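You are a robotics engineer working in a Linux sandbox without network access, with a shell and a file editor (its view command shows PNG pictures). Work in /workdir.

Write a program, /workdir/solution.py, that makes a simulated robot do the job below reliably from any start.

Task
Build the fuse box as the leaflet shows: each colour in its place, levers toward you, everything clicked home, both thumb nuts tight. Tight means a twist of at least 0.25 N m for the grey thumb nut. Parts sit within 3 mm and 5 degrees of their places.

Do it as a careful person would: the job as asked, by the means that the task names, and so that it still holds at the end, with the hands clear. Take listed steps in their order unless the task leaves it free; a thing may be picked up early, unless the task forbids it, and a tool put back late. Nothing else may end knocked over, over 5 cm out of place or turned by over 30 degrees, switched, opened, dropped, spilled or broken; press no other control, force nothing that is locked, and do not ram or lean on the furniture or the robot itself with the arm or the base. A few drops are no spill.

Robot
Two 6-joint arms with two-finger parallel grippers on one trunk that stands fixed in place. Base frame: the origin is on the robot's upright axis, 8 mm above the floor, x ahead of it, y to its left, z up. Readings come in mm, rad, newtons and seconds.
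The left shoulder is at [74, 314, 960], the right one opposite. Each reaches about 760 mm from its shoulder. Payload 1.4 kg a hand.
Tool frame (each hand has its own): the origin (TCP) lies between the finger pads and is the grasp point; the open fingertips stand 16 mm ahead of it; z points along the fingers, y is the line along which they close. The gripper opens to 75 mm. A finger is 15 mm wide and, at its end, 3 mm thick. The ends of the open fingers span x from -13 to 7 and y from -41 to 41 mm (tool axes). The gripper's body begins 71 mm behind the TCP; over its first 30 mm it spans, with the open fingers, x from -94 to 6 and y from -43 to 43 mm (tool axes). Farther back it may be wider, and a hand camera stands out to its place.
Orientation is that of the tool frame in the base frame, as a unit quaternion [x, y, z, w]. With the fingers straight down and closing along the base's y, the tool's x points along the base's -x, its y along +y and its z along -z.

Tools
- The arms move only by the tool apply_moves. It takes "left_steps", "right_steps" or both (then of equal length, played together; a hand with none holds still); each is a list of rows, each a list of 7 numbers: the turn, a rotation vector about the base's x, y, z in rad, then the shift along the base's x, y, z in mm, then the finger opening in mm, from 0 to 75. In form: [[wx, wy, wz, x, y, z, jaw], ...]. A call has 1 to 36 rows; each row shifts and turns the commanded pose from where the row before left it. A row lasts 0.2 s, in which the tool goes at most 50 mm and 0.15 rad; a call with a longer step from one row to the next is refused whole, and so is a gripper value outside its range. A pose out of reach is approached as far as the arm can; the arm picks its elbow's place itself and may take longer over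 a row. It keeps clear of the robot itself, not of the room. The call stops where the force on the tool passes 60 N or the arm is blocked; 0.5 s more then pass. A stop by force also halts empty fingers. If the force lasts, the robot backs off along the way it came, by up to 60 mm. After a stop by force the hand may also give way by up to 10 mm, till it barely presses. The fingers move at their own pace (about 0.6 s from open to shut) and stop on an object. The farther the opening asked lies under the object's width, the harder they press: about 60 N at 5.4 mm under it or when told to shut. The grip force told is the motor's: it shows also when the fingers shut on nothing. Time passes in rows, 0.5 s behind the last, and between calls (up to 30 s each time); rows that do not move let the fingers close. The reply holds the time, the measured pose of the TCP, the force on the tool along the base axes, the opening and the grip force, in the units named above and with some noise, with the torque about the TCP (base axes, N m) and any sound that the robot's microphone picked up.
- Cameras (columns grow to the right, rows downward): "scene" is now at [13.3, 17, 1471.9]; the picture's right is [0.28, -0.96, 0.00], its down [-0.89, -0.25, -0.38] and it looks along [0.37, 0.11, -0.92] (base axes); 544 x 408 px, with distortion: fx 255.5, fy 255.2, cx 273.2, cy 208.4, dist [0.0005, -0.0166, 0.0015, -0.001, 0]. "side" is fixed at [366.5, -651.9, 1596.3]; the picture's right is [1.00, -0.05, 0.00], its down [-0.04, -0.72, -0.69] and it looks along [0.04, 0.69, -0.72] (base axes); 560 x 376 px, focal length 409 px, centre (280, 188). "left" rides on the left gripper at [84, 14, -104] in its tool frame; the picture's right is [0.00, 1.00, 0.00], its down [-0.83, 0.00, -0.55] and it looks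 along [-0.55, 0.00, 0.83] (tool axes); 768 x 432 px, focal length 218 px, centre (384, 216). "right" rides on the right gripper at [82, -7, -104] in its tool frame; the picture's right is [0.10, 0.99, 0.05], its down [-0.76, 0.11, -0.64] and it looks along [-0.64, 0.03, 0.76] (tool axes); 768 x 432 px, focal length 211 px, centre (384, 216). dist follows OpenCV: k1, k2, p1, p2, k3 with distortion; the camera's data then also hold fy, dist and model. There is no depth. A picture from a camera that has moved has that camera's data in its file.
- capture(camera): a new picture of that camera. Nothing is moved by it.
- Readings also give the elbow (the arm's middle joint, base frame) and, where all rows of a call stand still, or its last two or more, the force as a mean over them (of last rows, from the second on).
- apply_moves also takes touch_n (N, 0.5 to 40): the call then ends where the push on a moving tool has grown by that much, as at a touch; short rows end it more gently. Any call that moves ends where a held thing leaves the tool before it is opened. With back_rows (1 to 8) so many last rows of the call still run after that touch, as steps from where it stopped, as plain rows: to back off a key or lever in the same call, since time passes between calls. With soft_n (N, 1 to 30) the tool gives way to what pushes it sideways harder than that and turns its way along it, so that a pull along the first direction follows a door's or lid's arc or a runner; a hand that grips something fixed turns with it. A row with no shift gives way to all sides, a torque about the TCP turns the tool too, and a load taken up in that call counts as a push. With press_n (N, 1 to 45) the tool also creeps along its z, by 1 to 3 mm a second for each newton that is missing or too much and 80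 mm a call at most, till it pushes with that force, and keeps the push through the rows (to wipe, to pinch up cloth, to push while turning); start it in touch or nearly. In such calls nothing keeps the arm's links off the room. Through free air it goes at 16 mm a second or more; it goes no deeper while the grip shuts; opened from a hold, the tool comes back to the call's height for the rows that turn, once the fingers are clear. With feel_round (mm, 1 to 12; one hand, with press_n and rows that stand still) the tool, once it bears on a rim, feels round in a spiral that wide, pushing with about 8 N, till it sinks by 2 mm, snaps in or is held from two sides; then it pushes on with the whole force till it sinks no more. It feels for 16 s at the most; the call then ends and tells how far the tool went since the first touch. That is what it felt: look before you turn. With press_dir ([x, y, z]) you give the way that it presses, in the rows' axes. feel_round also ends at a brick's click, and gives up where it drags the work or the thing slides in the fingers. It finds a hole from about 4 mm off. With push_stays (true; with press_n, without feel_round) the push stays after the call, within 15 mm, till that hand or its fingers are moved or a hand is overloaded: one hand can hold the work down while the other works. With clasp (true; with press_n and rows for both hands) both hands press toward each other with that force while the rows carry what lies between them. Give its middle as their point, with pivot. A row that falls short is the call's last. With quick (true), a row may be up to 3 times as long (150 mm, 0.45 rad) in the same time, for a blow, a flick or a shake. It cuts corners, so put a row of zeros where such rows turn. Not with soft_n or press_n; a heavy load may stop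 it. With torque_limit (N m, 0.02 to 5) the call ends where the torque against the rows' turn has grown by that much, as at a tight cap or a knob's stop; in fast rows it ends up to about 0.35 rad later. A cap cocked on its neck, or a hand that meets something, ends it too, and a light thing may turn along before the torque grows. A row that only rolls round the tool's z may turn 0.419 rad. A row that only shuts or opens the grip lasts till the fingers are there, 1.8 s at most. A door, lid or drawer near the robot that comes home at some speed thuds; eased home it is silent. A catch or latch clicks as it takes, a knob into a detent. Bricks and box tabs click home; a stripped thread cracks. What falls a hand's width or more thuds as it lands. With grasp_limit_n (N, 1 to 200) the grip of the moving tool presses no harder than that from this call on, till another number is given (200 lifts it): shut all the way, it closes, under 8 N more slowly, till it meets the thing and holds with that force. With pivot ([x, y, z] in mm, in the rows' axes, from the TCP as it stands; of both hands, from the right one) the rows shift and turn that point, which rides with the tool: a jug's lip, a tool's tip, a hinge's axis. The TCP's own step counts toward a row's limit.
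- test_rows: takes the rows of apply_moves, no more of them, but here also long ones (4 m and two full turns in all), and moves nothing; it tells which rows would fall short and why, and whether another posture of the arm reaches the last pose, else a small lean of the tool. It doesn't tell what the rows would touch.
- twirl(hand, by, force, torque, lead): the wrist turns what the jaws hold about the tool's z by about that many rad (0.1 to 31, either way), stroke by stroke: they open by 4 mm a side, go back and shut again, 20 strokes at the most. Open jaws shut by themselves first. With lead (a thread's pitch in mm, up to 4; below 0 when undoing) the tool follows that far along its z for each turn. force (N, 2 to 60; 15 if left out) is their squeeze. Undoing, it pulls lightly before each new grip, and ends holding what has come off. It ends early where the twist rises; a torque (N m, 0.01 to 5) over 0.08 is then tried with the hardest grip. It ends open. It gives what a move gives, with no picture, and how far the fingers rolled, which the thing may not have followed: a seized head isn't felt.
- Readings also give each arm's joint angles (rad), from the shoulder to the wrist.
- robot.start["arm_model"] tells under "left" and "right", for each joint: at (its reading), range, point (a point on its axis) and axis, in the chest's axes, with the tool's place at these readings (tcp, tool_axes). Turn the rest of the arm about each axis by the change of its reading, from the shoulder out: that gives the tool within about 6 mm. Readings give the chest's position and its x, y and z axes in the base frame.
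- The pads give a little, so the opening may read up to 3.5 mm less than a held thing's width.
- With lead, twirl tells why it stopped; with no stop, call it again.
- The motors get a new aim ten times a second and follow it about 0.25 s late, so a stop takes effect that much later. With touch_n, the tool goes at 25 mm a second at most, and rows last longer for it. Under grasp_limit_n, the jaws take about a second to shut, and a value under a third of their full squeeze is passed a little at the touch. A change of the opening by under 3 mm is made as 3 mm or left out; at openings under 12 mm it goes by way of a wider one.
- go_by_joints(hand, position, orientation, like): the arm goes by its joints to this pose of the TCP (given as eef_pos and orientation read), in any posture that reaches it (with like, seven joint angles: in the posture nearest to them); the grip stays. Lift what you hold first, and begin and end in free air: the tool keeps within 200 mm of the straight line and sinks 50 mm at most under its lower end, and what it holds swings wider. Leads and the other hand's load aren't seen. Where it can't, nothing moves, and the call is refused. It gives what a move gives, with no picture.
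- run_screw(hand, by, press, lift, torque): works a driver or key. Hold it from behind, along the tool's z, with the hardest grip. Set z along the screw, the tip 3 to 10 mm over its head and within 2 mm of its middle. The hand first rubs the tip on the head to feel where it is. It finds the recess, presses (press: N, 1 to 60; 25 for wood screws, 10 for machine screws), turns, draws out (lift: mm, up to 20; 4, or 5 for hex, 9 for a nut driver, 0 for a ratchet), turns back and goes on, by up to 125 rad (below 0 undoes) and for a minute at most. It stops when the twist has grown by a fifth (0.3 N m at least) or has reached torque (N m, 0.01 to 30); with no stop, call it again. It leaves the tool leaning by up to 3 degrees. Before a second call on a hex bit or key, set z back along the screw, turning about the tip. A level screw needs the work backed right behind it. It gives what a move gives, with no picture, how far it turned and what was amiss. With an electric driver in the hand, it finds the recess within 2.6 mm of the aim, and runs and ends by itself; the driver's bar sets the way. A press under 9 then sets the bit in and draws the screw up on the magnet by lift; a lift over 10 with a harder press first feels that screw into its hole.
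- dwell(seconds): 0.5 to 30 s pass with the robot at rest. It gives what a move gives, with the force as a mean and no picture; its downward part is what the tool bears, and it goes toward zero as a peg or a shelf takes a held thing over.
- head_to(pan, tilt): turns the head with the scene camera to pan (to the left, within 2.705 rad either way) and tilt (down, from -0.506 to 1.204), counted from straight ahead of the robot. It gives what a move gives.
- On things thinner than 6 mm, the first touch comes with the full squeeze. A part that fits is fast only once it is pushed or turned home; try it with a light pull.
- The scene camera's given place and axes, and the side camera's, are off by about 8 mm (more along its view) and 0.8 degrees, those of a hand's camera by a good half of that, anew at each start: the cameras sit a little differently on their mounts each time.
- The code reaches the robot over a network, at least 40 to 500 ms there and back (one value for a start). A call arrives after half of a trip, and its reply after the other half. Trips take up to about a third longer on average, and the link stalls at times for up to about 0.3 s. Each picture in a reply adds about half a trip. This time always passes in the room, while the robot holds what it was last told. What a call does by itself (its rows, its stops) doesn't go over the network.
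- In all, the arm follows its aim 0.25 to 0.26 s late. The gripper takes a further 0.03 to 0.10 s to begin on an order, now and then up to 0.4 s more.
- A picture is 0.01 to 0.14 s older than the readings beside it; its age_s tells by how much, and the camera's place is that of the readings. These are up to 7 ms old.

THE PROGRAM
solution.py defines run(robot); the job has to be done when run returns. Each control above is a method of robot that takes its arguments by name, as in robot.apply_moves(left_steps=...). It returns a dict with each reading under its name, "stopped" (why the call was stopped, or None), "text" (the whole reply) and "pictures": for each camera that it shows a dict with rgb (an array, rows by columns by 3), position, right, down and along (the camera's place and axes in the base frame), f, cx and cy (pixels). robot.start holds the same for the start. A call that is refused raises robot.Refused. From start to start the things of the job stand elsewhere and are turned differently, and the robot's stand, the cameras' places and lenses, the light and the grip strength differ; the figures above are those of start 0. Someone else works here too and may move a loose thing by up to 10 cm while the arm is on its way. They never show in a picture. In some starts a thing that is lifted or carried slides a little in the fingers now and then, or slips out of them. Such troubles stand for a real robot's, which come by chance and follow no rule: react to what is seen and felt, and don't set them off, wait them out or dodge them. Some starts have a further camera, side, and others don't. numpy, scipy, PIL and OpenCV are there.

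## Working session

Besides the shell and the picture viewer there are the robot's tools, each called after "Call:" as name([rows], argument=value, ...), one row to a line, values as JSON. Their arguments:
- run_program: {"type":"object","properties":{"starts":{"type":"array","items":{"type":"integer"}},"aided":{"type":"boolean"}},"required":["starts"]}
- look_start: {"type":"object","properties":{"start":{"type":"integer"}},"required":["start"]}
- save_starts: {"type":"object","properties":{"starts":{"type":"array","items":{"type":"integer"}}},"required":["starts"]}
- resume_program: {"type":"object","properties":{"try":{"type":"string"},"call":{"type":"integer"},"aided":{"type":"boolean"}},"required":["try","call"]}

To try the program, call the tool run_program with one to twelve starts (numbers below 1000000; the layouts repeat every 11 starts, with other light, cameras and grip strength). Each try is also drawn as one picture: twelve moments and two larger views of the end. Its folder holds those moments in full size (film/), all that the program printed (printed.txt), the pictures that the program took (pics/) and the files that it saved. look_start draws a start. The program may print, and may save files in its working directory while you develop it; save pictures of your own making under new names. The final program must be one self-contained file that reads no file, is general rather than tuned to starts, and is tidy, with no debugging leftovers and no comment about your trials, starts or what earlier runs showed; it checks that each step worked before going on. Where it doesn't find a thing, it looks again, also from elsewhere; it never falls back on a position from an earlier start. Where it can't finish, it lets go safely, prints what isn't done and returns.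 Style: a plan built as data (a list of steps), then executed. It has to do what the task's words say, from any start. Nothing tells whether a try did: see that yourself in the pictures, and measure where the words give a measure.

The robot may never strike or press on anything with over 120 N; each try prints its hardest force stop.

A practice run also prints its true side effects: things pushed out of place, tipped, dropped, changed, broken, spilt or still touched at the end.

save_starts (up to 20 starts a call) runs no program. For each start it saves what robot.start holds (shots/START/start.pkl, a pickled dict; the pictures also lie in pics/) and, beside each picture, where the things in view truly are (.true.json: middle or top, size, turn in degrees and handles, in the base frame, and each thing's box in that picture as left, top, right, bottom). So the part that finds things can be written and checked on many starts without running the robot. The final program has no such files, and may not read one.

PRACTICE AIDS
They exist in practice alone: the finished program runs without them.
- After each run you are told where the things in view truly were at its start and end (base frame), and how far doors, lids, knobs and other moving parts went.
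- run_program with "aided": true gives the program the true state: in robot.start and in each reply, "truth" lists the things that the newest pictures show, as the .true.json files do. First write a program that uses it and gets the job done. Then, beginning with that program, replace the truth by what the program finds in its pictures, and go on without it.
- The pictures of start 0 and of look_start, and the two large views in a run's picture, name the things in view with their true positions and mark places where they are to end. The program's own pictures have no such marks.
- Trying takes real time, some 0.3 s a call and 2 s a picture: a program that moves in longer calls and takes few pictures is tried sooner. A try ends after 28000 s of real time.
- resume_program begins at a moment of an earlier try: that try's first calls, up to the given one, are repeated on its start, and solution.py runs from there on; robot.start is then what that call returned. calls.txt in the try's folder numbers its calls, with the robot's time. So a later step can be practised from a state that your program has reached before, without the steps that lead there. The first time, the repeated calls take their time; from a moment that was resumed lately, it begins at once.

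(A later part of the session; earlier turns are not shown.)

```bash
cd /workdir; mkdir -p dev; cat > dev/base.py <<'EOF'
import numpy as np, pickle, cv2, json, glob
from scipy.spatial.transform import Rotation as Rot
np.set_printoptions(precision=3,suppress=True,linewidth=160)
def shot(s): return pickle.load(open(f'/workdir/shots/{s}/start.pkl','rb'))
def truth(s):
    seen={}
    for f in glob.glob(f'/workdir/shots/{s}/pics/*.true.json'):
        for t in json.load(open(f))['things']: seen[(t['name'],tuple(t['centre']))]=t
    return [seen[k] for k in sorted(seen)]
def ray(p,uv):
    K=np.array([[p['f'],0,p['cx']],[0,p.get('fy',p['f']),p['cy']],[0,0,1.]])
    n=cv2.undistortPoints(np.array([[uv]],float),K,np.array(p.get('dist',np.zeros(5)),float))[0,0]
    d=n[0]*p['right']+n[1]*p['down']+p['along']; return d/np.linalg.norm(d)
def tri(obs):
    A=np.zeros((3,3));b=np.zeros(3)
    for p,uv in obs:
        d=ray(p,uv);M=np.eye(3)-np.outer(d,d);A+=M;b+=M@p['position']
    return np.linalg.solve(A,b)
def onz(p,uv,z):
    d=ray(p,uv); return p['position']+d*(z-p['position'][2])/d[2]
EOF
cat > /tmp/a.py <<'EOF'
import sys; sys.path.insert(0,'/workdir/dev')
from base import *
P=shot(0)['pictures']
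for a,b in [((189,10),(394.3,53)),((315.6,14.4),(464.5,128)),((201,102.6),(343.8,123.8)),((306,107.6),(393.8,205))]:
    print(tri([(P['scene'],a),(P['side'],b)]))
for a in [(515,868),(905,895),(907,685),(540,672)]:
    print(onz(P['scene'],(120+a[0]/5,a[1]/5),770))
for a in [(65,910),(1365,975),(178,542)]:
    print(onz(P['scene'],(120+a[0]/5,a[1]/5),741))
# canonical arm
for s in (0,1,3):
  for h in('left','right'):
    m=shot(s)['arm_model'][h]
    at=np.array(m['at']);pt=np.array(m['point']);ax=np.array(m['axis']);tcp=np.array(m['tcp']);T=np.array(m['tool_axes']).T
    for i in range(7):
        if i==2: continue
        R=Rot.from_rotvec(-ax[i]/np.linalg.norm(ax[i])*at[i]).as_matrix()
        pt[i+1:]=(pt[i+1:]-pt[i])@R.T+pt[i]; ax[i+1:]=ax[i+1:]@R.T; tcp=R@(tcp-pt[i])+pt[i]; T=R@T
    print(h,pt.round(1).tolist(),ax.round(3).tolist(),tcp,T.round(3).tolist())
EOF
python3 /tmp/a.py
```

```text
[780.654 507.451 978.92 ]
[857.868 122.531 983.488]
[647.881 480.856 732.555]
[725.933  93.112 740.431]
[365.233 282.355 770.   ]
[414.042  41.188 770.   ]
[571.593  77.706 770.   ]
[513.64  319.253 770.   ]
[270.562 562.921 741.   ]
[ 455.091 -252.319  741.   ]
[573.589 631.162 741.   ]
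left [[60.0, 300.0, -40.9], [80.0, 300.0, 0.0], [80.0, 300.0, 0.0], [80.0, 299.9, 264.0], [20.0, 299.9, 509.0], [-19.5, 300.0, 583.0], [20.0, 264.8, 583.0]] [[0.0, 0.0, -1.0], [0.0, 1.0, 0.0], [0.0, 0.0, 0.0], [0.0, 1.0, -0.0], [0.0, 1.0, -0.0], [-1.0, 0.0, -0.0], [0.0, 1.0, -0.0]] [ 64.031 133.81  583.022] [[1.0, -0.0, -0.0], [-0.0, 0.0, -1.0], [0.0, 1.0, 0.0]]
right [[60.0, -300.0, -40.9], [80.0, -300.0, -0.0], [80.0, -300.0, -0.0], [80.0, -299.9, 264.0], [19.9, -300.0, 508.9], [-19.6, -300.0, 582.9], [19.9, -264.7, 582.9]] [[0.0, 0.0, 1.0], [0.0, 1.0, 0.0], [0.0, 0.0, 0.0], [0.0, 1.0, -0.0], [0.0, 1.0, 0.0], [1.0, -0.0, 0.0], [-0.0, 1.0, -0.0]] [  63.867 -133.693  582.97 ] [[1.0, 0.0, -0.0], [0.0, -0.0, 1.0], [0.0, -1.0, -0.0]]
left [[60.0, 300.0, -40.9], [80.0, 299.9, 0.0], [80.0, 299.9, 0.0], [80.0, 299.9, 263.9], [19.9, 300.0, 508.9], [-19.6, 300.0, 583.0], [19.9, 264.7, 583.0]] [[0.0, 0.0, -1.0], [-0.0, 1.0, 0.0], [0.0, 0.0, 0.0], [-0.0, 1.0, -0.0], [-0.0, 1.0, -0.0], [-1.0, -0.0, 0.0], [-0.0, 1.0, 0.0]] [ 63.991 133.685 583.043] [[1.0, 0.0, 0.0], [0.0, -0.0, -1.0], [-0.0, 1.0, -0.0]]
right [[60.0, -300.0, -40.9], [80.0, -300.0, 0.0], [80.0, -300.0, 0.0], [80.0, -299.9, 264.0], [20.0, -300.0, 509.0], [-19.6, -300.1, 583.0], [20.0, -264.8, 582.9]] [[0.0, 0.0, 1.0], [0.0, 1.0, 0.0], [0.0, 0.0, 0.0], [0.0, 1.0, 0.0], [0.0, 1.0, -0.0], [1.0, -0.0, 0.0], [0.0, 1.0, -0.0]] [  63.956 -133.779  582.937] [[1.0, 0.0, 0.0], [-0.0, -0.0, 1.0], [0.0, -1.0, -0.0]]
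left [[60.0, 300.0, -40.9], [80.0, 300.0, -0.0], [80.0, 300.0, -0.0], [80.0, 300.0, 264.0], [20.1, 299.9, 508.9], [-19.4, 300.0, 583.0], [20.0, 264.7, 582.9]] [[0.0, 0.0, -1.0], [0.0, 1.0, 0.0], [0.0, 0.0, 0.0], [0.0, 1.0, 0.0], [0.0, 1.0, 0.0], [-1.0, 0.0, 0.0], [0.0, 1.0, -0.0]] [ 64.025 133.68  582.893] [[1.0, 0.0, -0.0], [-0.0, 0.0, -1.0], [-0.0, 1.0, 0.0]]
right [[60.0, -300.0, -40.9], [80.0, -300.0, -0.0], [80.0, -300.0, -0.0], [80.0, -300.0, 264.0], [20.1, -300.0, 509.1], [-19.3, -300.0, 583.1], [20.1, -264.8, 583.1]] [[0.0, 0.0, 1.0], [0.0, 1.0, 0.0], [0.0, 0.0, 0.0], [0.0, 1.0, 0.0], [0.0, 1.0, -0.0], [1.0, -0.0, -0.0], [0.0, 1.0, 0.0]] [  64.159 -133.767  583.044] [[1.0, -0.0, 0.0], [-0.0, 0.0, 1.0], [-0.0, -1.0, 0.0]]
```

```bash
cd /workdir; cat > dev/kin.py <<'EOF'
import numpy as np
from scipy.spatial.transform import Rotation as Rot
SIDE={'left':1,'right':-1}
LO=np.array([-2.58,-1.535,0.035,-1.535,0.035,-2.059]); HI=np.array([3.01,2.059,3.054,1.535,3.106,2.059])
FORE=np.hypot(60,245); BEND=np.arctan2(60,245)
def ik(hand,p,R):
    """joint angles in the right arm's sign convention, and the smallest room to a limit"""
    x,z=R[:,0],R[:,2]
    W=p-166.3*z-44*x-np.array([60,300*SIDE[hand],959.9])
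    q1=np.arctan2(W[1],W[0]); e=np.array([np.cos(q1),np.sin(q1),0]); n=np.array([-e[1],e[0],0])
    q5=np.arccos(np.clip(z@n,-1,1)); a=np.arctan2(z@e,z[2])%(2*np.pi)
    r=W@e-20-74*np.sin(a); h=W[2]-74*np.cos(a); d=np.hypot(r,h)
    c=(d*d-264**2-FORE**2)/(2*264*FORE)
    g=np.arccos(np.clip(c,-1,1))
    q2=np.arctan2(r,h)-np.arctan2(FORE*np.sin(g),264+FORE*np.cos(g)); q3=g+BEND; q4=a-q2-q3
    a5=np.cos(a)*e-np.sin(a)*np.array([0,0,1.])
    q6=np.arctan2(np.cross(a5,x)@z,a5@x)
    q=np.array([q1,q2,q3,q4,q5,q6])
    return q,min((q-LO).min(),(HI-q).min()),264+FORE-d
EOF
cat > /tmp/a.py <<'EOF'
import sys; sys.path.insert(0,'/workdir/dev')
from base import *
from kin import *
for r in pickle.load(open('runs/003_start0/log.pkl','rb'))[::3]:
    for h in SIDE:
        print(h,ik(h,np.array(r[h+'_eef_pos']),Rot.from_quat(r[h+'_orientation']).as_matrix()),r[h+'_joint angles'])
print(r.keys()); print(r['truth'])
D=Rot.from_quat([0,1,0,0])
for yaw in (0,90):
  for pitch in (-30,-15,0,15,30,45,60,90):
    R=(Rot.from_euler('y',-pitch,degrees=True)*D*Rot.from_euler('z',yaw,degrees=True)).as_matrix()
    o=[]
    for z in (750,800,850,900,950,1000):
        ok=[x for x in range(100,900,5) if (lambda k:k[1]>0.02 and k[2]>3)(ik('left',np.array([60+x,300,z]),R))]
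        o.append((z,ok[0],ok[-1]) if ok else None)
    print(yaw,pitch,o)
EOF
python3 /tmp/a.py
```

```text
left (array([0.797, 0.062, 1.708, 1.369, 1.565, 0.795]), np.float64(0.16599131199867956), np.float64(132.85323836133642)) [-0.798, 0.061, 0.0, 1.709, 1.368, 1.576, -0.794]
right (array([-0.374,  0.102,  1.798,  1.237,  1.578, -0.366]), np.float64(0.29824970507317317), np.float64(148.79146610209017)) [-0.374, 0.101, 0.0, 1.798, 1.236, 1.58, -0.367]
left (array([-0.031,  1.081,  0.315,  1.388,  1.556, -0.027]), np.float64(0.1470007072887931), np.float64(0.35986980893244436)) [0.031, 1.094, 0.0, 0.29, 1.401, 1.583, 0.026]
right (array([-0.374,  0.102,  1.798,  1.237,  1.578, -0.366]), np.float64(0.29824970507317317), np.float64(148.79146610209017)) [-0.374, 0.101, 0.0, 1.798, 1.236, 1.58, -0.367]
left (array([-0.045,  0.936,  0.813,  1.381,  1.568, -0.051]), np.float64(0.15418823083575028), np.float64(21.013499546278922)) [0.045, 0.935, 0.0, 0.815, 1.379, 1.574, 0.051]
right (array([-0.374,  0.102,  1.798,  1.237,  1.578, -0.366]), np.float64(0.29824970507317317), np.float64(148.79146610209017)) [-0.374, 0.101, 0.0, 1.798, 1.236, 1.58, -0.367]
left (array([0.502, 0.774, 1.317, 1.504, 1.334, 0.443]), np.float64(0.03143867666546707), np.float64(72.98588187541105)) [-0.501, 0.775, 0.0, 1.318, 1.503, 1.808, -0.443]
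right (array([-0.374,  0.102,  1.798,  1.237,  1.578, -0.366]), np.float64(0.29824970507317317), np.float64(148.79146610209017)) [-0.374, 0.101, 0.0, 1.798, 1.236, 1.58, -0.367]
dict_keys(['stopped', 'text', 'clock', 'left_eef_pos', 'left_orientation', 'left_wrist_force', 'left_mean force', 'left_ft_torque', 'left_gripper_width', 'left_grasp_force', 'left_joint angles', 'left_elbow', 'right_eef_pos', 'right_orientation', 'right_wrist_force', 'right_mean force', 'right_ft_torque', 'right_gripper_width', 'right_grasp_force', 'right_joint angles', 'right_elbow', "left joints allow a turn about the tool's z of", 'chest position', 'chest axes', 'head pan, tilt', 'truth', 'pictures'])
[{'name': 'cable grommet', 'centre': [435.0, -151.0, 750.0], 'size': [35.0, 12.0, 17.0], 'yaw': 117.0, 'tilt': 0, 'foot_top_z': [741.0, 758.0]}, {'name': 'cable grommet', 'centre': [461.0, -268.0, 741.0], 'size': [35.0, 12.0, 17.0], 'yaw': -26.0, 'tilt': 0, 'foot_top_z': [732.0, 749.0]}, {'name': 'brown comb busbar', 'centre': [597.0, 217.0, 753.0], 'size': [157.0, 6.0, 19.0], 'yaw': 118.0, 'tilt': 4, 'foot_top_z': [741.0, 766.0]}, {'name': 'blue comb busbar', 'centre': [587.0, 359.0, 744.0], 'size': [157.0, 6.0, 19.0], 'yaw': 92.0, 'tilt': 90, 'foot_top_z': [741.0, 747.0]}, {'name': 'fuse box cover', 'centre': [619.0, -78.0, 770.0], 'size': [248.0, 165.0, 59.0], 'yaw': 101.0, 'tilt': 0, 'foot_top_z': [741.0, 800.0]}, {'name': 'green earth bar', 'centre': [427.0, -87.0, 747.0], 'size': [107.0, 12.0, 15.0], 'yaw': 10.0, 'tilt': 90, 'foot_top_z': [741.0, 753.0]}, {'name': 'residual current switch', 'centre': [570.0, 560.0, 758.0], 'size': [34.0, 87.0, 72.0], 'yaw': 60.0, 'tilt': 90, 'foot_top_z': [741.0, 775.0]}, {'name': 'twenty amp breaker', 'centre': [334.0, 525.0, 776.0], 'size': [17.0, 87.0, 71.0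], 'yaw': 100.0, 'tilt': 0, 'foot_top_z': [741.0, 812.0]}, {'name': 'sixteen amp breaker', 'centre': [385.0, 324.0, 776.0], 'size': [17.0, 87.0, 70.0], 'yaw': 95.0, 'tilt': 0, 'foot_top_z': [741.0, 811.0]}, {'name': 'ten amp breaker', 'centre': [444.0, 520.0, 776.0], 'size': [17.0, 87.0, 69.0], 'yaw': -90.0, 'tilt': 0, 'foot_top_z': [741.0, 810.0]}, {'name': 'sixteen amp breaker', 'centre': [354.0, 379.0, 776.0], 'size': [17.0, 87.0, 70.0], 'yaw': -81.0, 'tilt': 0, 'foot_top_z': [741.0, 811.0]}, {'name': 'twenty amp breaker', 'centre': [457.0, 445.0, 776.0], 'size': [17.0, 87.0, 71.0], 'yaw': -77.0, 'tilt': 0, 'foot_top_z': [741.0, 812.0]}, {'name': 'ten amp breaker', 'centre': [330.0, 482.0, 776.0], 'size': [17.0, 87.0, 69.0], 'yaw': 88.0, 'tilt': 0, 'foot_top_z': [741.0, 810.0]}, {'name': 'sixteen amp breaker', 'centre': [469.0, 375.0, 776.0], 'size': [17.0, 87.0, 70.0], 'yaw': 102.0, 'tilt': 0, 'foot_top_z': [741.0, 811.0]}, {'name': 'two amp breaker', 'centre': [450.0, 409.0, 775.0], 'size': [17.0, 87.0, 68.0], 'yaw': -73.0, 'tilt': 0, 'foot_top_z': [741.0, 809.0]}, {'name': 'night rate contactor', 'centre': [352.0, 430.0, 775.0], 'size': [17.0, 87.0, 67.0], 'yaw': 106.0, 'tilt': 0, 'foot_top_z': [741.0, 808.0]}]
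0 -30 [(750, 100, 355), (800, 100, 335), (850, 100, 305), (900, 100, 255), (950, 100, 140), None]
0 -15 [(750, 100, 425), (800, 100, 415), (850, 100, 395), (900, 100, 355), (950, 100, 295), None]
0 0 [(750, 100, 485), (800, 100, 480), (850, 100, 470), (900, 100, 450), (950, 100, 410), (1000, 105, 345)]
0 15 [(750, 125, 550), (800, 100, 545), (850, 100, 535), (900, 100, 515), (950, 100, 495), (1000, 100, 465)]
0 30 [(750, 190, 610), (800, 160, 610), (850, 100, 600), (900, 100, 585), (950, 100, 565), (1000, 100, 535)]
0 45 [(750, 250, 670), (800, 240, 670), (850, 140, 660), (900, 115, 650), (950, 100, 635), (1000, 100, 610)]
0 60 [(750, 330, 715), (800, 300, 715), (850, 285, 715), (900, 185, 705), (950, 160, 695), (1000, 125, 675)]
0 90 [(750, 590, 745), (800, 570, 760), (850, 535, 765), (900, 475, 770), (950, 345, 770), (1000, 295, 765)]
90 -30 [(750, 100, 385), (800, 100, 360), (850, 100, 325), (900, 100, 260), None, None]
90 -15 [(750, 100, 465), (800, 100, 455), (850, 100, 430), (900, 100, 385), (950, 100, 310), None]
90 0 [(750, 100, 530), (800, 100, 525), (850, 100, 510), (900, 100, 490), (950, 100, 455), (1000, 140, 385)]
90 15 [(750, 165, 590), (800, 125, 585), (850, 100, 575), (900, 100, 560), (950, 100, 540), (1000, 100, 510)]
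90 30 [(750, 225, 650), (800, 210, 645), (850, 100, 640), (900, 100, 625), (950, 100, 610), (1000, 110, 585)]
90 45 [(750, 265, 695), (800, 275, 700), (850, 100, 695), (900, 100, 685), (950, 120, 675), (1000, 130, 655)]
90 60 [(750, 100, 730), (800, 100, 735), (850, 100, 735), (900, 100, 735), (950, 140, 725), (1000, 150, 710)]
90 90 [(750, 100, 725), (800, 100, 745), (850, 100, 760), (900, 100, 765), (950, 100, 770), (1000, 340, 770)]
```

```bash
cd /workdir; cat > dev/simple.py <<'EOF'
import pickle
DOWN=Rot.from_quat([0,1,0,0]).as_matrix()
def rot(ax,deg): return Rot.from_euler(ax,deg,degrees=True).as_matrix()
def orient(head=0,pitch=0,roll=0): return rot('z',head)@rot('y',-pitch)@DOWN@rot('z',roll)
class Sim:
    def __init__(s,robot):
        s.r=robot; st=robot.start; s.last=st; s.log=[]
        s.cur={h:[np.array(st[h+'_eef_pos'],float),Rot.from_quat(st[h+'_orientation']).as_matrix()] for h in SIDE}
        s.jaw={h:75 for h in SIDE}
    def go(s,h,p,R=None,jaw=None,step=40,hold=2,quiet=False,**kw):
        p0,R0=s.cur[h]; p=np.array(p,float); R=R0 if R is None else R
        if jaw is not None: s.jaw[h]=jaw
        k=ik(h,p,R)
        if k[1]<0 or k[2]<0: print('UNREACHABLE',h,p,k); return
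        w=Rot.from_matrix(R@R0.T).as_rotvec(); d=p-p0
        n=int(max(np.linalg.norm(d)/step,np.linalg.norm(w)/0.13))+1
        r=s.r.apply_moves(**{h+'_steps':[[*(w/n),*(d/n),s.jaw[h]]]*n+[[0]*6+[s.jaw[h]]]*hold},**kw)
        s.cur[h]=[p,R]; s.last=r
        pm=np.array(r[h+'_eef_pos']); Rm=Rot.from_quat(r[h+'_orientation']).as_matrix()
        extra=[l for l in r['text'].split('\n') if not any(k in l for k in('clock','_eef','_orient','_force','_mean','_ft_','_gripper','_joint a','_elbow','chest','head pan','joints allow'))]
        if not quiet: print(h,p.round(1),'err',(pm-p).round(1),np.degrees(Rot.from_matrix(Rm@R.T).as_rotvec()).round(1),'F',r[h+'_wrist_force'],'w',r[h+'_gripper_width'],r[h+'_grasp_force'],r['stopped'],extra)
        if 'out of reach' in r['text'] or r['stopped']: s.cur[h]=[pm,Rm]
        return r
    def snap(s,c,tag=''):
        r=s.r.capture(camera=c); r['tag']=tag; s.log.append(r); pickle.dump(s.log,open('log.pkl','wb')); return r
EOF
cat > /tmp/e.py <<'EOF'
def run(robot):
    s=Sim(robot)
    s.go('left',[350,400,980],orient(0,10))
    s.go('left',[600,330,1000],orient(11,45))
    print(s.snap('left')['text'])
    for p,pi in [((690,400,975),60),((715,290,975),60),((720,190,975),60),((690,180,900),55),((670,290,900),55),((640,400,900),55),((600,400,830),50),((620,280,830),50),((650,170,830),50)]:
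        s.go('left',p,orient(11,pi)); s.snap('left')
    s.go('left',[520,200,900],orient(0,10)); s.snap('left')
    s.go('left',[470,180,850],orient(11,0)); s.snap('left')
    s.go('left',[420,180,830],orient(11,-15)); s.snap('left')
    s.go('left',[440,250,830],orient(11,0,90)); s.snap('left')
    s.go('left',[440,100,830],orient(11,0,-70)); s.snap('left')
    s.go('left',[400,330,880],orient(11,0,0)); s.snap('left')
    s.go('left',[390,420,850],orient(11,0,0)); s.snap('left')
    s.go('left',[540,530,830],orient(11,20,0)); s.snap('left')
    s.go('left',[560,340,830],orient(11,10,0)); s.snap('left')
    s.go('left',[300,450,950],orient(11,0,0))
    s.go('right',[420,-200,800],orient(11,0)); s.snap('right')
    s.go('right',[450,-90,800],orient(11,0)); s.snap('right')
    s.go('right',[480,-90,850],orient(11,0)); s.snap('right')
    s.go('right',[590,-90,860],orient(11,30)); s.snap('right')
    s.go('right',[480,50,850],orient(40,20)); s.snap('right')
EOF
cat dev/kin.py dev/simple.py /tmp/e.py > solution.py
```

```text
(no output)
```

Call:
run_program(starts=[0], aided=true)

```text
start 0: the program ran to its end; ended at 57 s after 50 calls; force stops 0; side effects: none; picture: runs/004_start0/film.png
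truly, at the start (base frame, mm): cable grommet middle [435.0, -151.0, 750.0], turned 117.0 degrees; cable grommet middle [461.0, -268.0, 741.0], turned -26.0 degrees; brown comb busbar middle [597.0, 217.0, 753.0], turned 118.0 degrees; blue comb busbar middle [587.0, 359.0, 744.0], turned 92.0 degrees; fuse box cover middle [619.0, -78.0, 770.0], turned 101.0 degrees; green earth bar middle [427.0, -87.0, 747.0], turned 10.0 degrees; residual current switch middle [570.0, 560.0, 758.0], turned 60.0 degrees; twenty amp breaker middle [334.0, 525.0, 776.0], turned 100.0 degrees; sixteen amp breaker middle [385.0, 324.0, 776.0], turned 95.0 degrees; ten amp breaker middle [444.0, 520.0, 776.0], turned -90.0 degrees; sixteen amp breaker middle [354.0, 379.0, 776.0], turned -81.0 degrees; twenty amp breaker middle [457.0, 445.0, 776.0], turned -77.0 degrees; ten amp breaker middle [330.0, 482.0, 776.0], turned 88.0 degrees; sixteen amp breaker middle [469.0, 375.0, 776.0], turned 102.0 degrees; two amp breaker middle [450.0, 409.0, 775.0], turned -73.0 degrees; night rate contactor middle [352.0, 430.0, 775.0], turned 106.0 degrees
truly, at the end (base frame, mm): cable grommet middle [435.0, -151.0, 750.0], turned 117.0 degrees; cable grommet middle [461.0, -268.0, 741.0], turned -26.0 degrees; brown comb busbar middle [597.0, 217.0, 753.0], turned 118.0 degrees; blue comb busbar middle [587.0, 359.0, 744.0], turned 92.0 degrees; fuse box cover middle [619.0, -78.0, 770.0], turned 101.0 degrees; green earth bar middle [427.0, -87.0, 747.0], turned 10.0 degrees; residual current switch middle [570.0, 560.0, 758.0], turned 60.0 degrees; twenty amp breaker middle [334.0, 525.0, 776.0], turned 100.0 degrees; sixteen amp breaker middle [385.0, 324.0, 776.0], turned 95.0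 degrees; ten amp breaker middle [444.0, 520.0, 776.0], turned -90.0 degrees; sixteen amp breaker middle [354.0, 379.0, 776.0], turned -81.0 degrees; twenty amp breaker middle [457.0, 445.0, 776.0], turned -77.0 degrees; ten amp breaker middle [330.0, 482.0, 776.0], turned 88.0 degrees; sixteen amp breaker middle [469.0, 375.0, 776.0], turned 102.0 degrees; two amp breaker middle [450.0, 409.0, 775.0], turned -73.0 degrees; night rate contactor middle [352.0, 430.0, 775.0], turned 106.0 degrees
1.5  3.8] [ 0.   0.  -0.2] F [-2.8, -0.8, -0.9] w 74.9 0.1 None []
left [ 600.  330. 1000.] err [-4.5 -1.3  1.9] [-0.1  0.3 -0.3] F [-4.2, 0.1, -1.1] w 74.9 0.0 None []
taken
left [690. 400. 975.] err [-4.2  2.   2.9] [0.  0.2 0.2] F [-0.9, 0.2, 0.6] w 74.9 0.1 None []
left [715. 290. 975.] err [-0.1 -0.3  1.9] [ 0.1  0.1 -0.4] F [1.1, -0.2, 0.6] w 74.9 0.1 None []
left [720. 190. 975.] err [-1.1 -1.6 -0.2] [-0.   0.1 -0.4] F [2.1, -0.9, -0.1] w 74.9 0.0 None []
left [690. 180. 900.] err [-2.2 -1.7 -0.1] [-0.1 -0.  -0.3] F [2.7, -0.9, 0.3] w 74.9 0.1 None []
left [670. 290. 900.] err [ 0.7 -2.3 -2.2] [-0.2  0.   0. ] F [4.2, 0.5, -0.8] w 74.9 0.1 None []
left [640. 400. 900.] err [-0.5  0.9 -3.5] [-0.2  0.2  0. ] F [4.1, 0.4, -0.6] w 74.9 0.1 None []
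left [600. 400. 830.] err [-1.5 -1.9  0.3] [-0.2 -0.1  0. ] F [-1.6, -1.6, 0.5] w 74.9 0.1 None []
left [620. 280. 830.] err [0.8 0.2 2.6] [-0.3 -0.1 -0.3] F [-3.0, 0.7, 0.5] w 74.9 0.0 None []
left [650. 170. 830.] err [0.3 0.6 2.7] [-0.4  0.1 -0.4] F [-3.9, 1.6, 1.5] w 74.9 0.0 None []
left [520. 200. 900.] err [0.4 0.4 1.6] [-0.  -0.2  0.3] F [-4.3, -0.4, -0.1] w 74.9 0.0 None []
left [470. 180. 850.] err [2.4 1.2 2.8] [ 0.  -0.1 -0.2] F [0.1, 0.5, 0.6] w 74.9 0.0 None []
left [420. 180. 830.] err [0.1 1.1 0.3] [ 0.2 -0.2  0.1] F [-3.1, 0.3, 0.7] w 74.9 0.0 None []
left [440. 250. 830.] err [-1.2  0.5 -0.9] [0.4 0.3 0. ] F [3.0, -1.6, -0.1] w 74.9 0.1 None []
left [440. 100. 830.] err [-0.6 -0.4  0.2] [ 0.  0. -0.] F [-1.2, 0.8, -0.6] w 74.9 0.0 None []
left [400. 330. 880.] err [ 2.9  1.5 -1.3] [-0.   0.2  0.1] F [-0.3, -0.1, -0.4] w 74.9 0.0 None []
left [390. 420. 850.] err [-0.8  0.7 -0.6] [0.1 0.1 0.1] F [-0.7, -0.2, 1.7] w 74.9 0.0 None []
left [540. 530. 830.] err [-0.6  2.1  1.4] [ 0. -0. -0.] F [6.6, 3.1, 0.4] w 74.9 0.1 None []
left [560. 340. 830.] err [ 0.2 -0.4  0.5] [-0.2 -0.2 -0.4] F [5.2, -0.1, -0.2] w 74.9 0.0 None []
left [300. 450. 950.] err [ 0.3  3.3 -1.5] [-0.1 -0.   0. ] F [3.4, 1.3, 0.8] w 74.9 0.0 None []
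right [ 420. -200.  800.] err [-1.9 -0.4  0.6] [0.1 0.4 0.3] F [-0.3, 0.1, 0.1] w 74.9 0.0 None []
right [450. -90. 800.] err [1.8 1.  2.4] [0.2 0.1 0.1] F [-5.1, -1.8, 1.1] w 74.9 0.1 None []
right [480. -90. 850.] err [1.  1.1 0. ] [ 0.   0.  -0.2] F [-4.9, -2.4, 0.1] w 74.9 0.0 None []
right [590. -90. 860.] err [-2.4 -1.  -2.3] [0.1 0.3 0.2] F [5.4, 2.1, 0.3] w 74.9 0.2 None []
right [480.  50. 850.] err [ 0.  -1.9  0.8] [-0.  -0.3 -0.3] F [-5.3, -4.4, -0.9] w 74.9 0.1 None []
```

```bash
cd /workdir; cat >> dev/base.py <<'EOF'
def loadpics(run):
    return [list(r['pictures'].values())[0] for r in pickle.load(open(glob.glob(f'/workdir/runs/{run:03d}_*')[0]+'/log.pkl','rb')) if r['pictures']]
def sheet(ims,cols,name,scale=1):
    h=max(i.shape[0] for i in ims);w=max(i.shape[1] for i in ims)
    rows=(len(ims)+cols-1)//cols; out=np.zeros((rows*h,cols*w,3),np.uint8)
    for k,i in enumerate(ims):
        if i.ndim==2: i=np.dstack([i]*3)
        out[k//cols*h:k//cols*h+i.shape[0],k%cols*w:k%cols*w+i.shape[1]]=i
    if scale!=1: out=cv2.resize(out,None,fx=scale,fy=scale,interpolation=cv2.INTER_CUBIC if scale>1 else cv2.INTER_AREA)
    cv2.imwrite(f'/workdir/v/{name}.png',out[:,:,::-1])
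EOF
cat > /tmp/a.py <<'EOF'
import sys; sys.path.insert(0,'/workdir/dev')
from base import *
P=loadpics(4)
sheet([p['rgb'][::-1,::-1] for p in P[:10]],2,'a')
EOF
python3 /tmp/a.py
```

```text
(no output)
```

View /workdir/v/a.png

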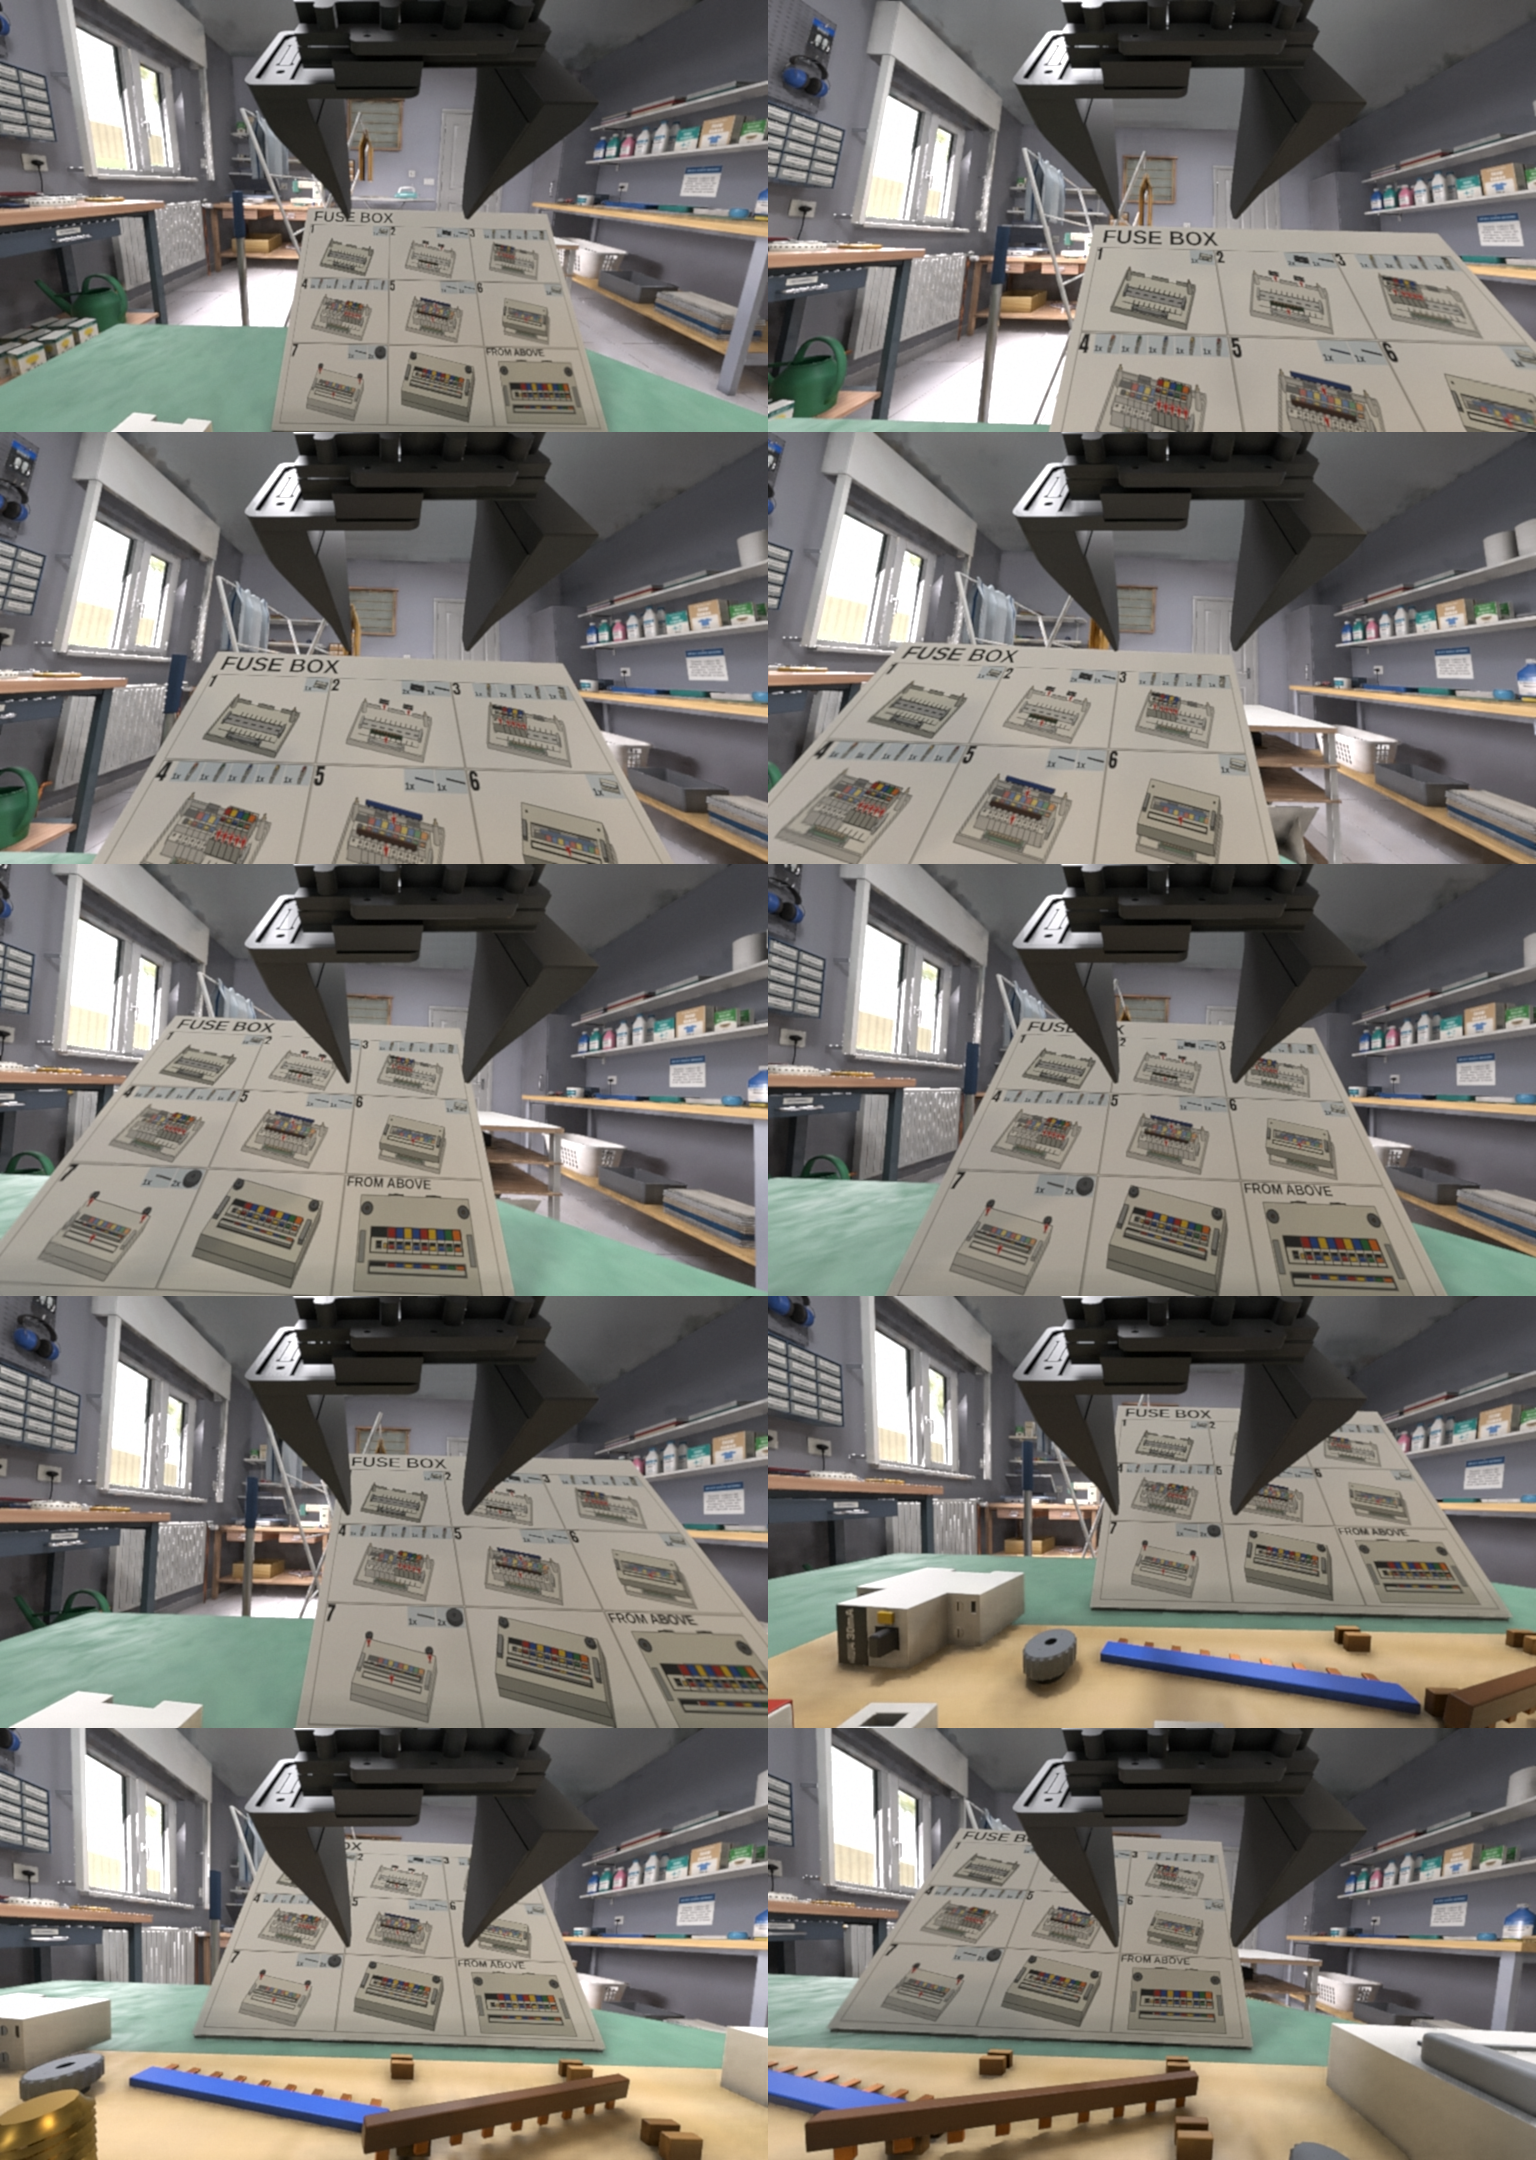

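```bash
cd /workdir; cat > /tmp/a.py <<'EOF'
import sys; sys.path.insert(0,'/workdir/dev')
from base import *
P=loadpics(4)
I=[p['rgb'][::-1,::-1] for p in P]
def z(i,x0,y0,x1,y1,s): return cv2.resize(I[i][y0:y1,x0:x1],None,fx=s,fy=s,interpolation=cv2.INTER_CUBIC)
sheet([z(2,140,230,640,432,3.2),z(4,30,230,530,432,3.2)],1,'a')
EOF
python3 /tmp/a.py
cat > /tmp/a.py <<'EOF'
import sys; sys.path.insert(0,'/workdir/dev')
from base import *
P=loadpics(4)
sheet([p['rgb'][::-1,::-1] for p in P[10:18]],2,'b')
sheet([p['rgb'][::-1,::-1] for p in P[18:]],2,'c')
EOF
python3 /tmp/a.py
```

```text
(no output)
```

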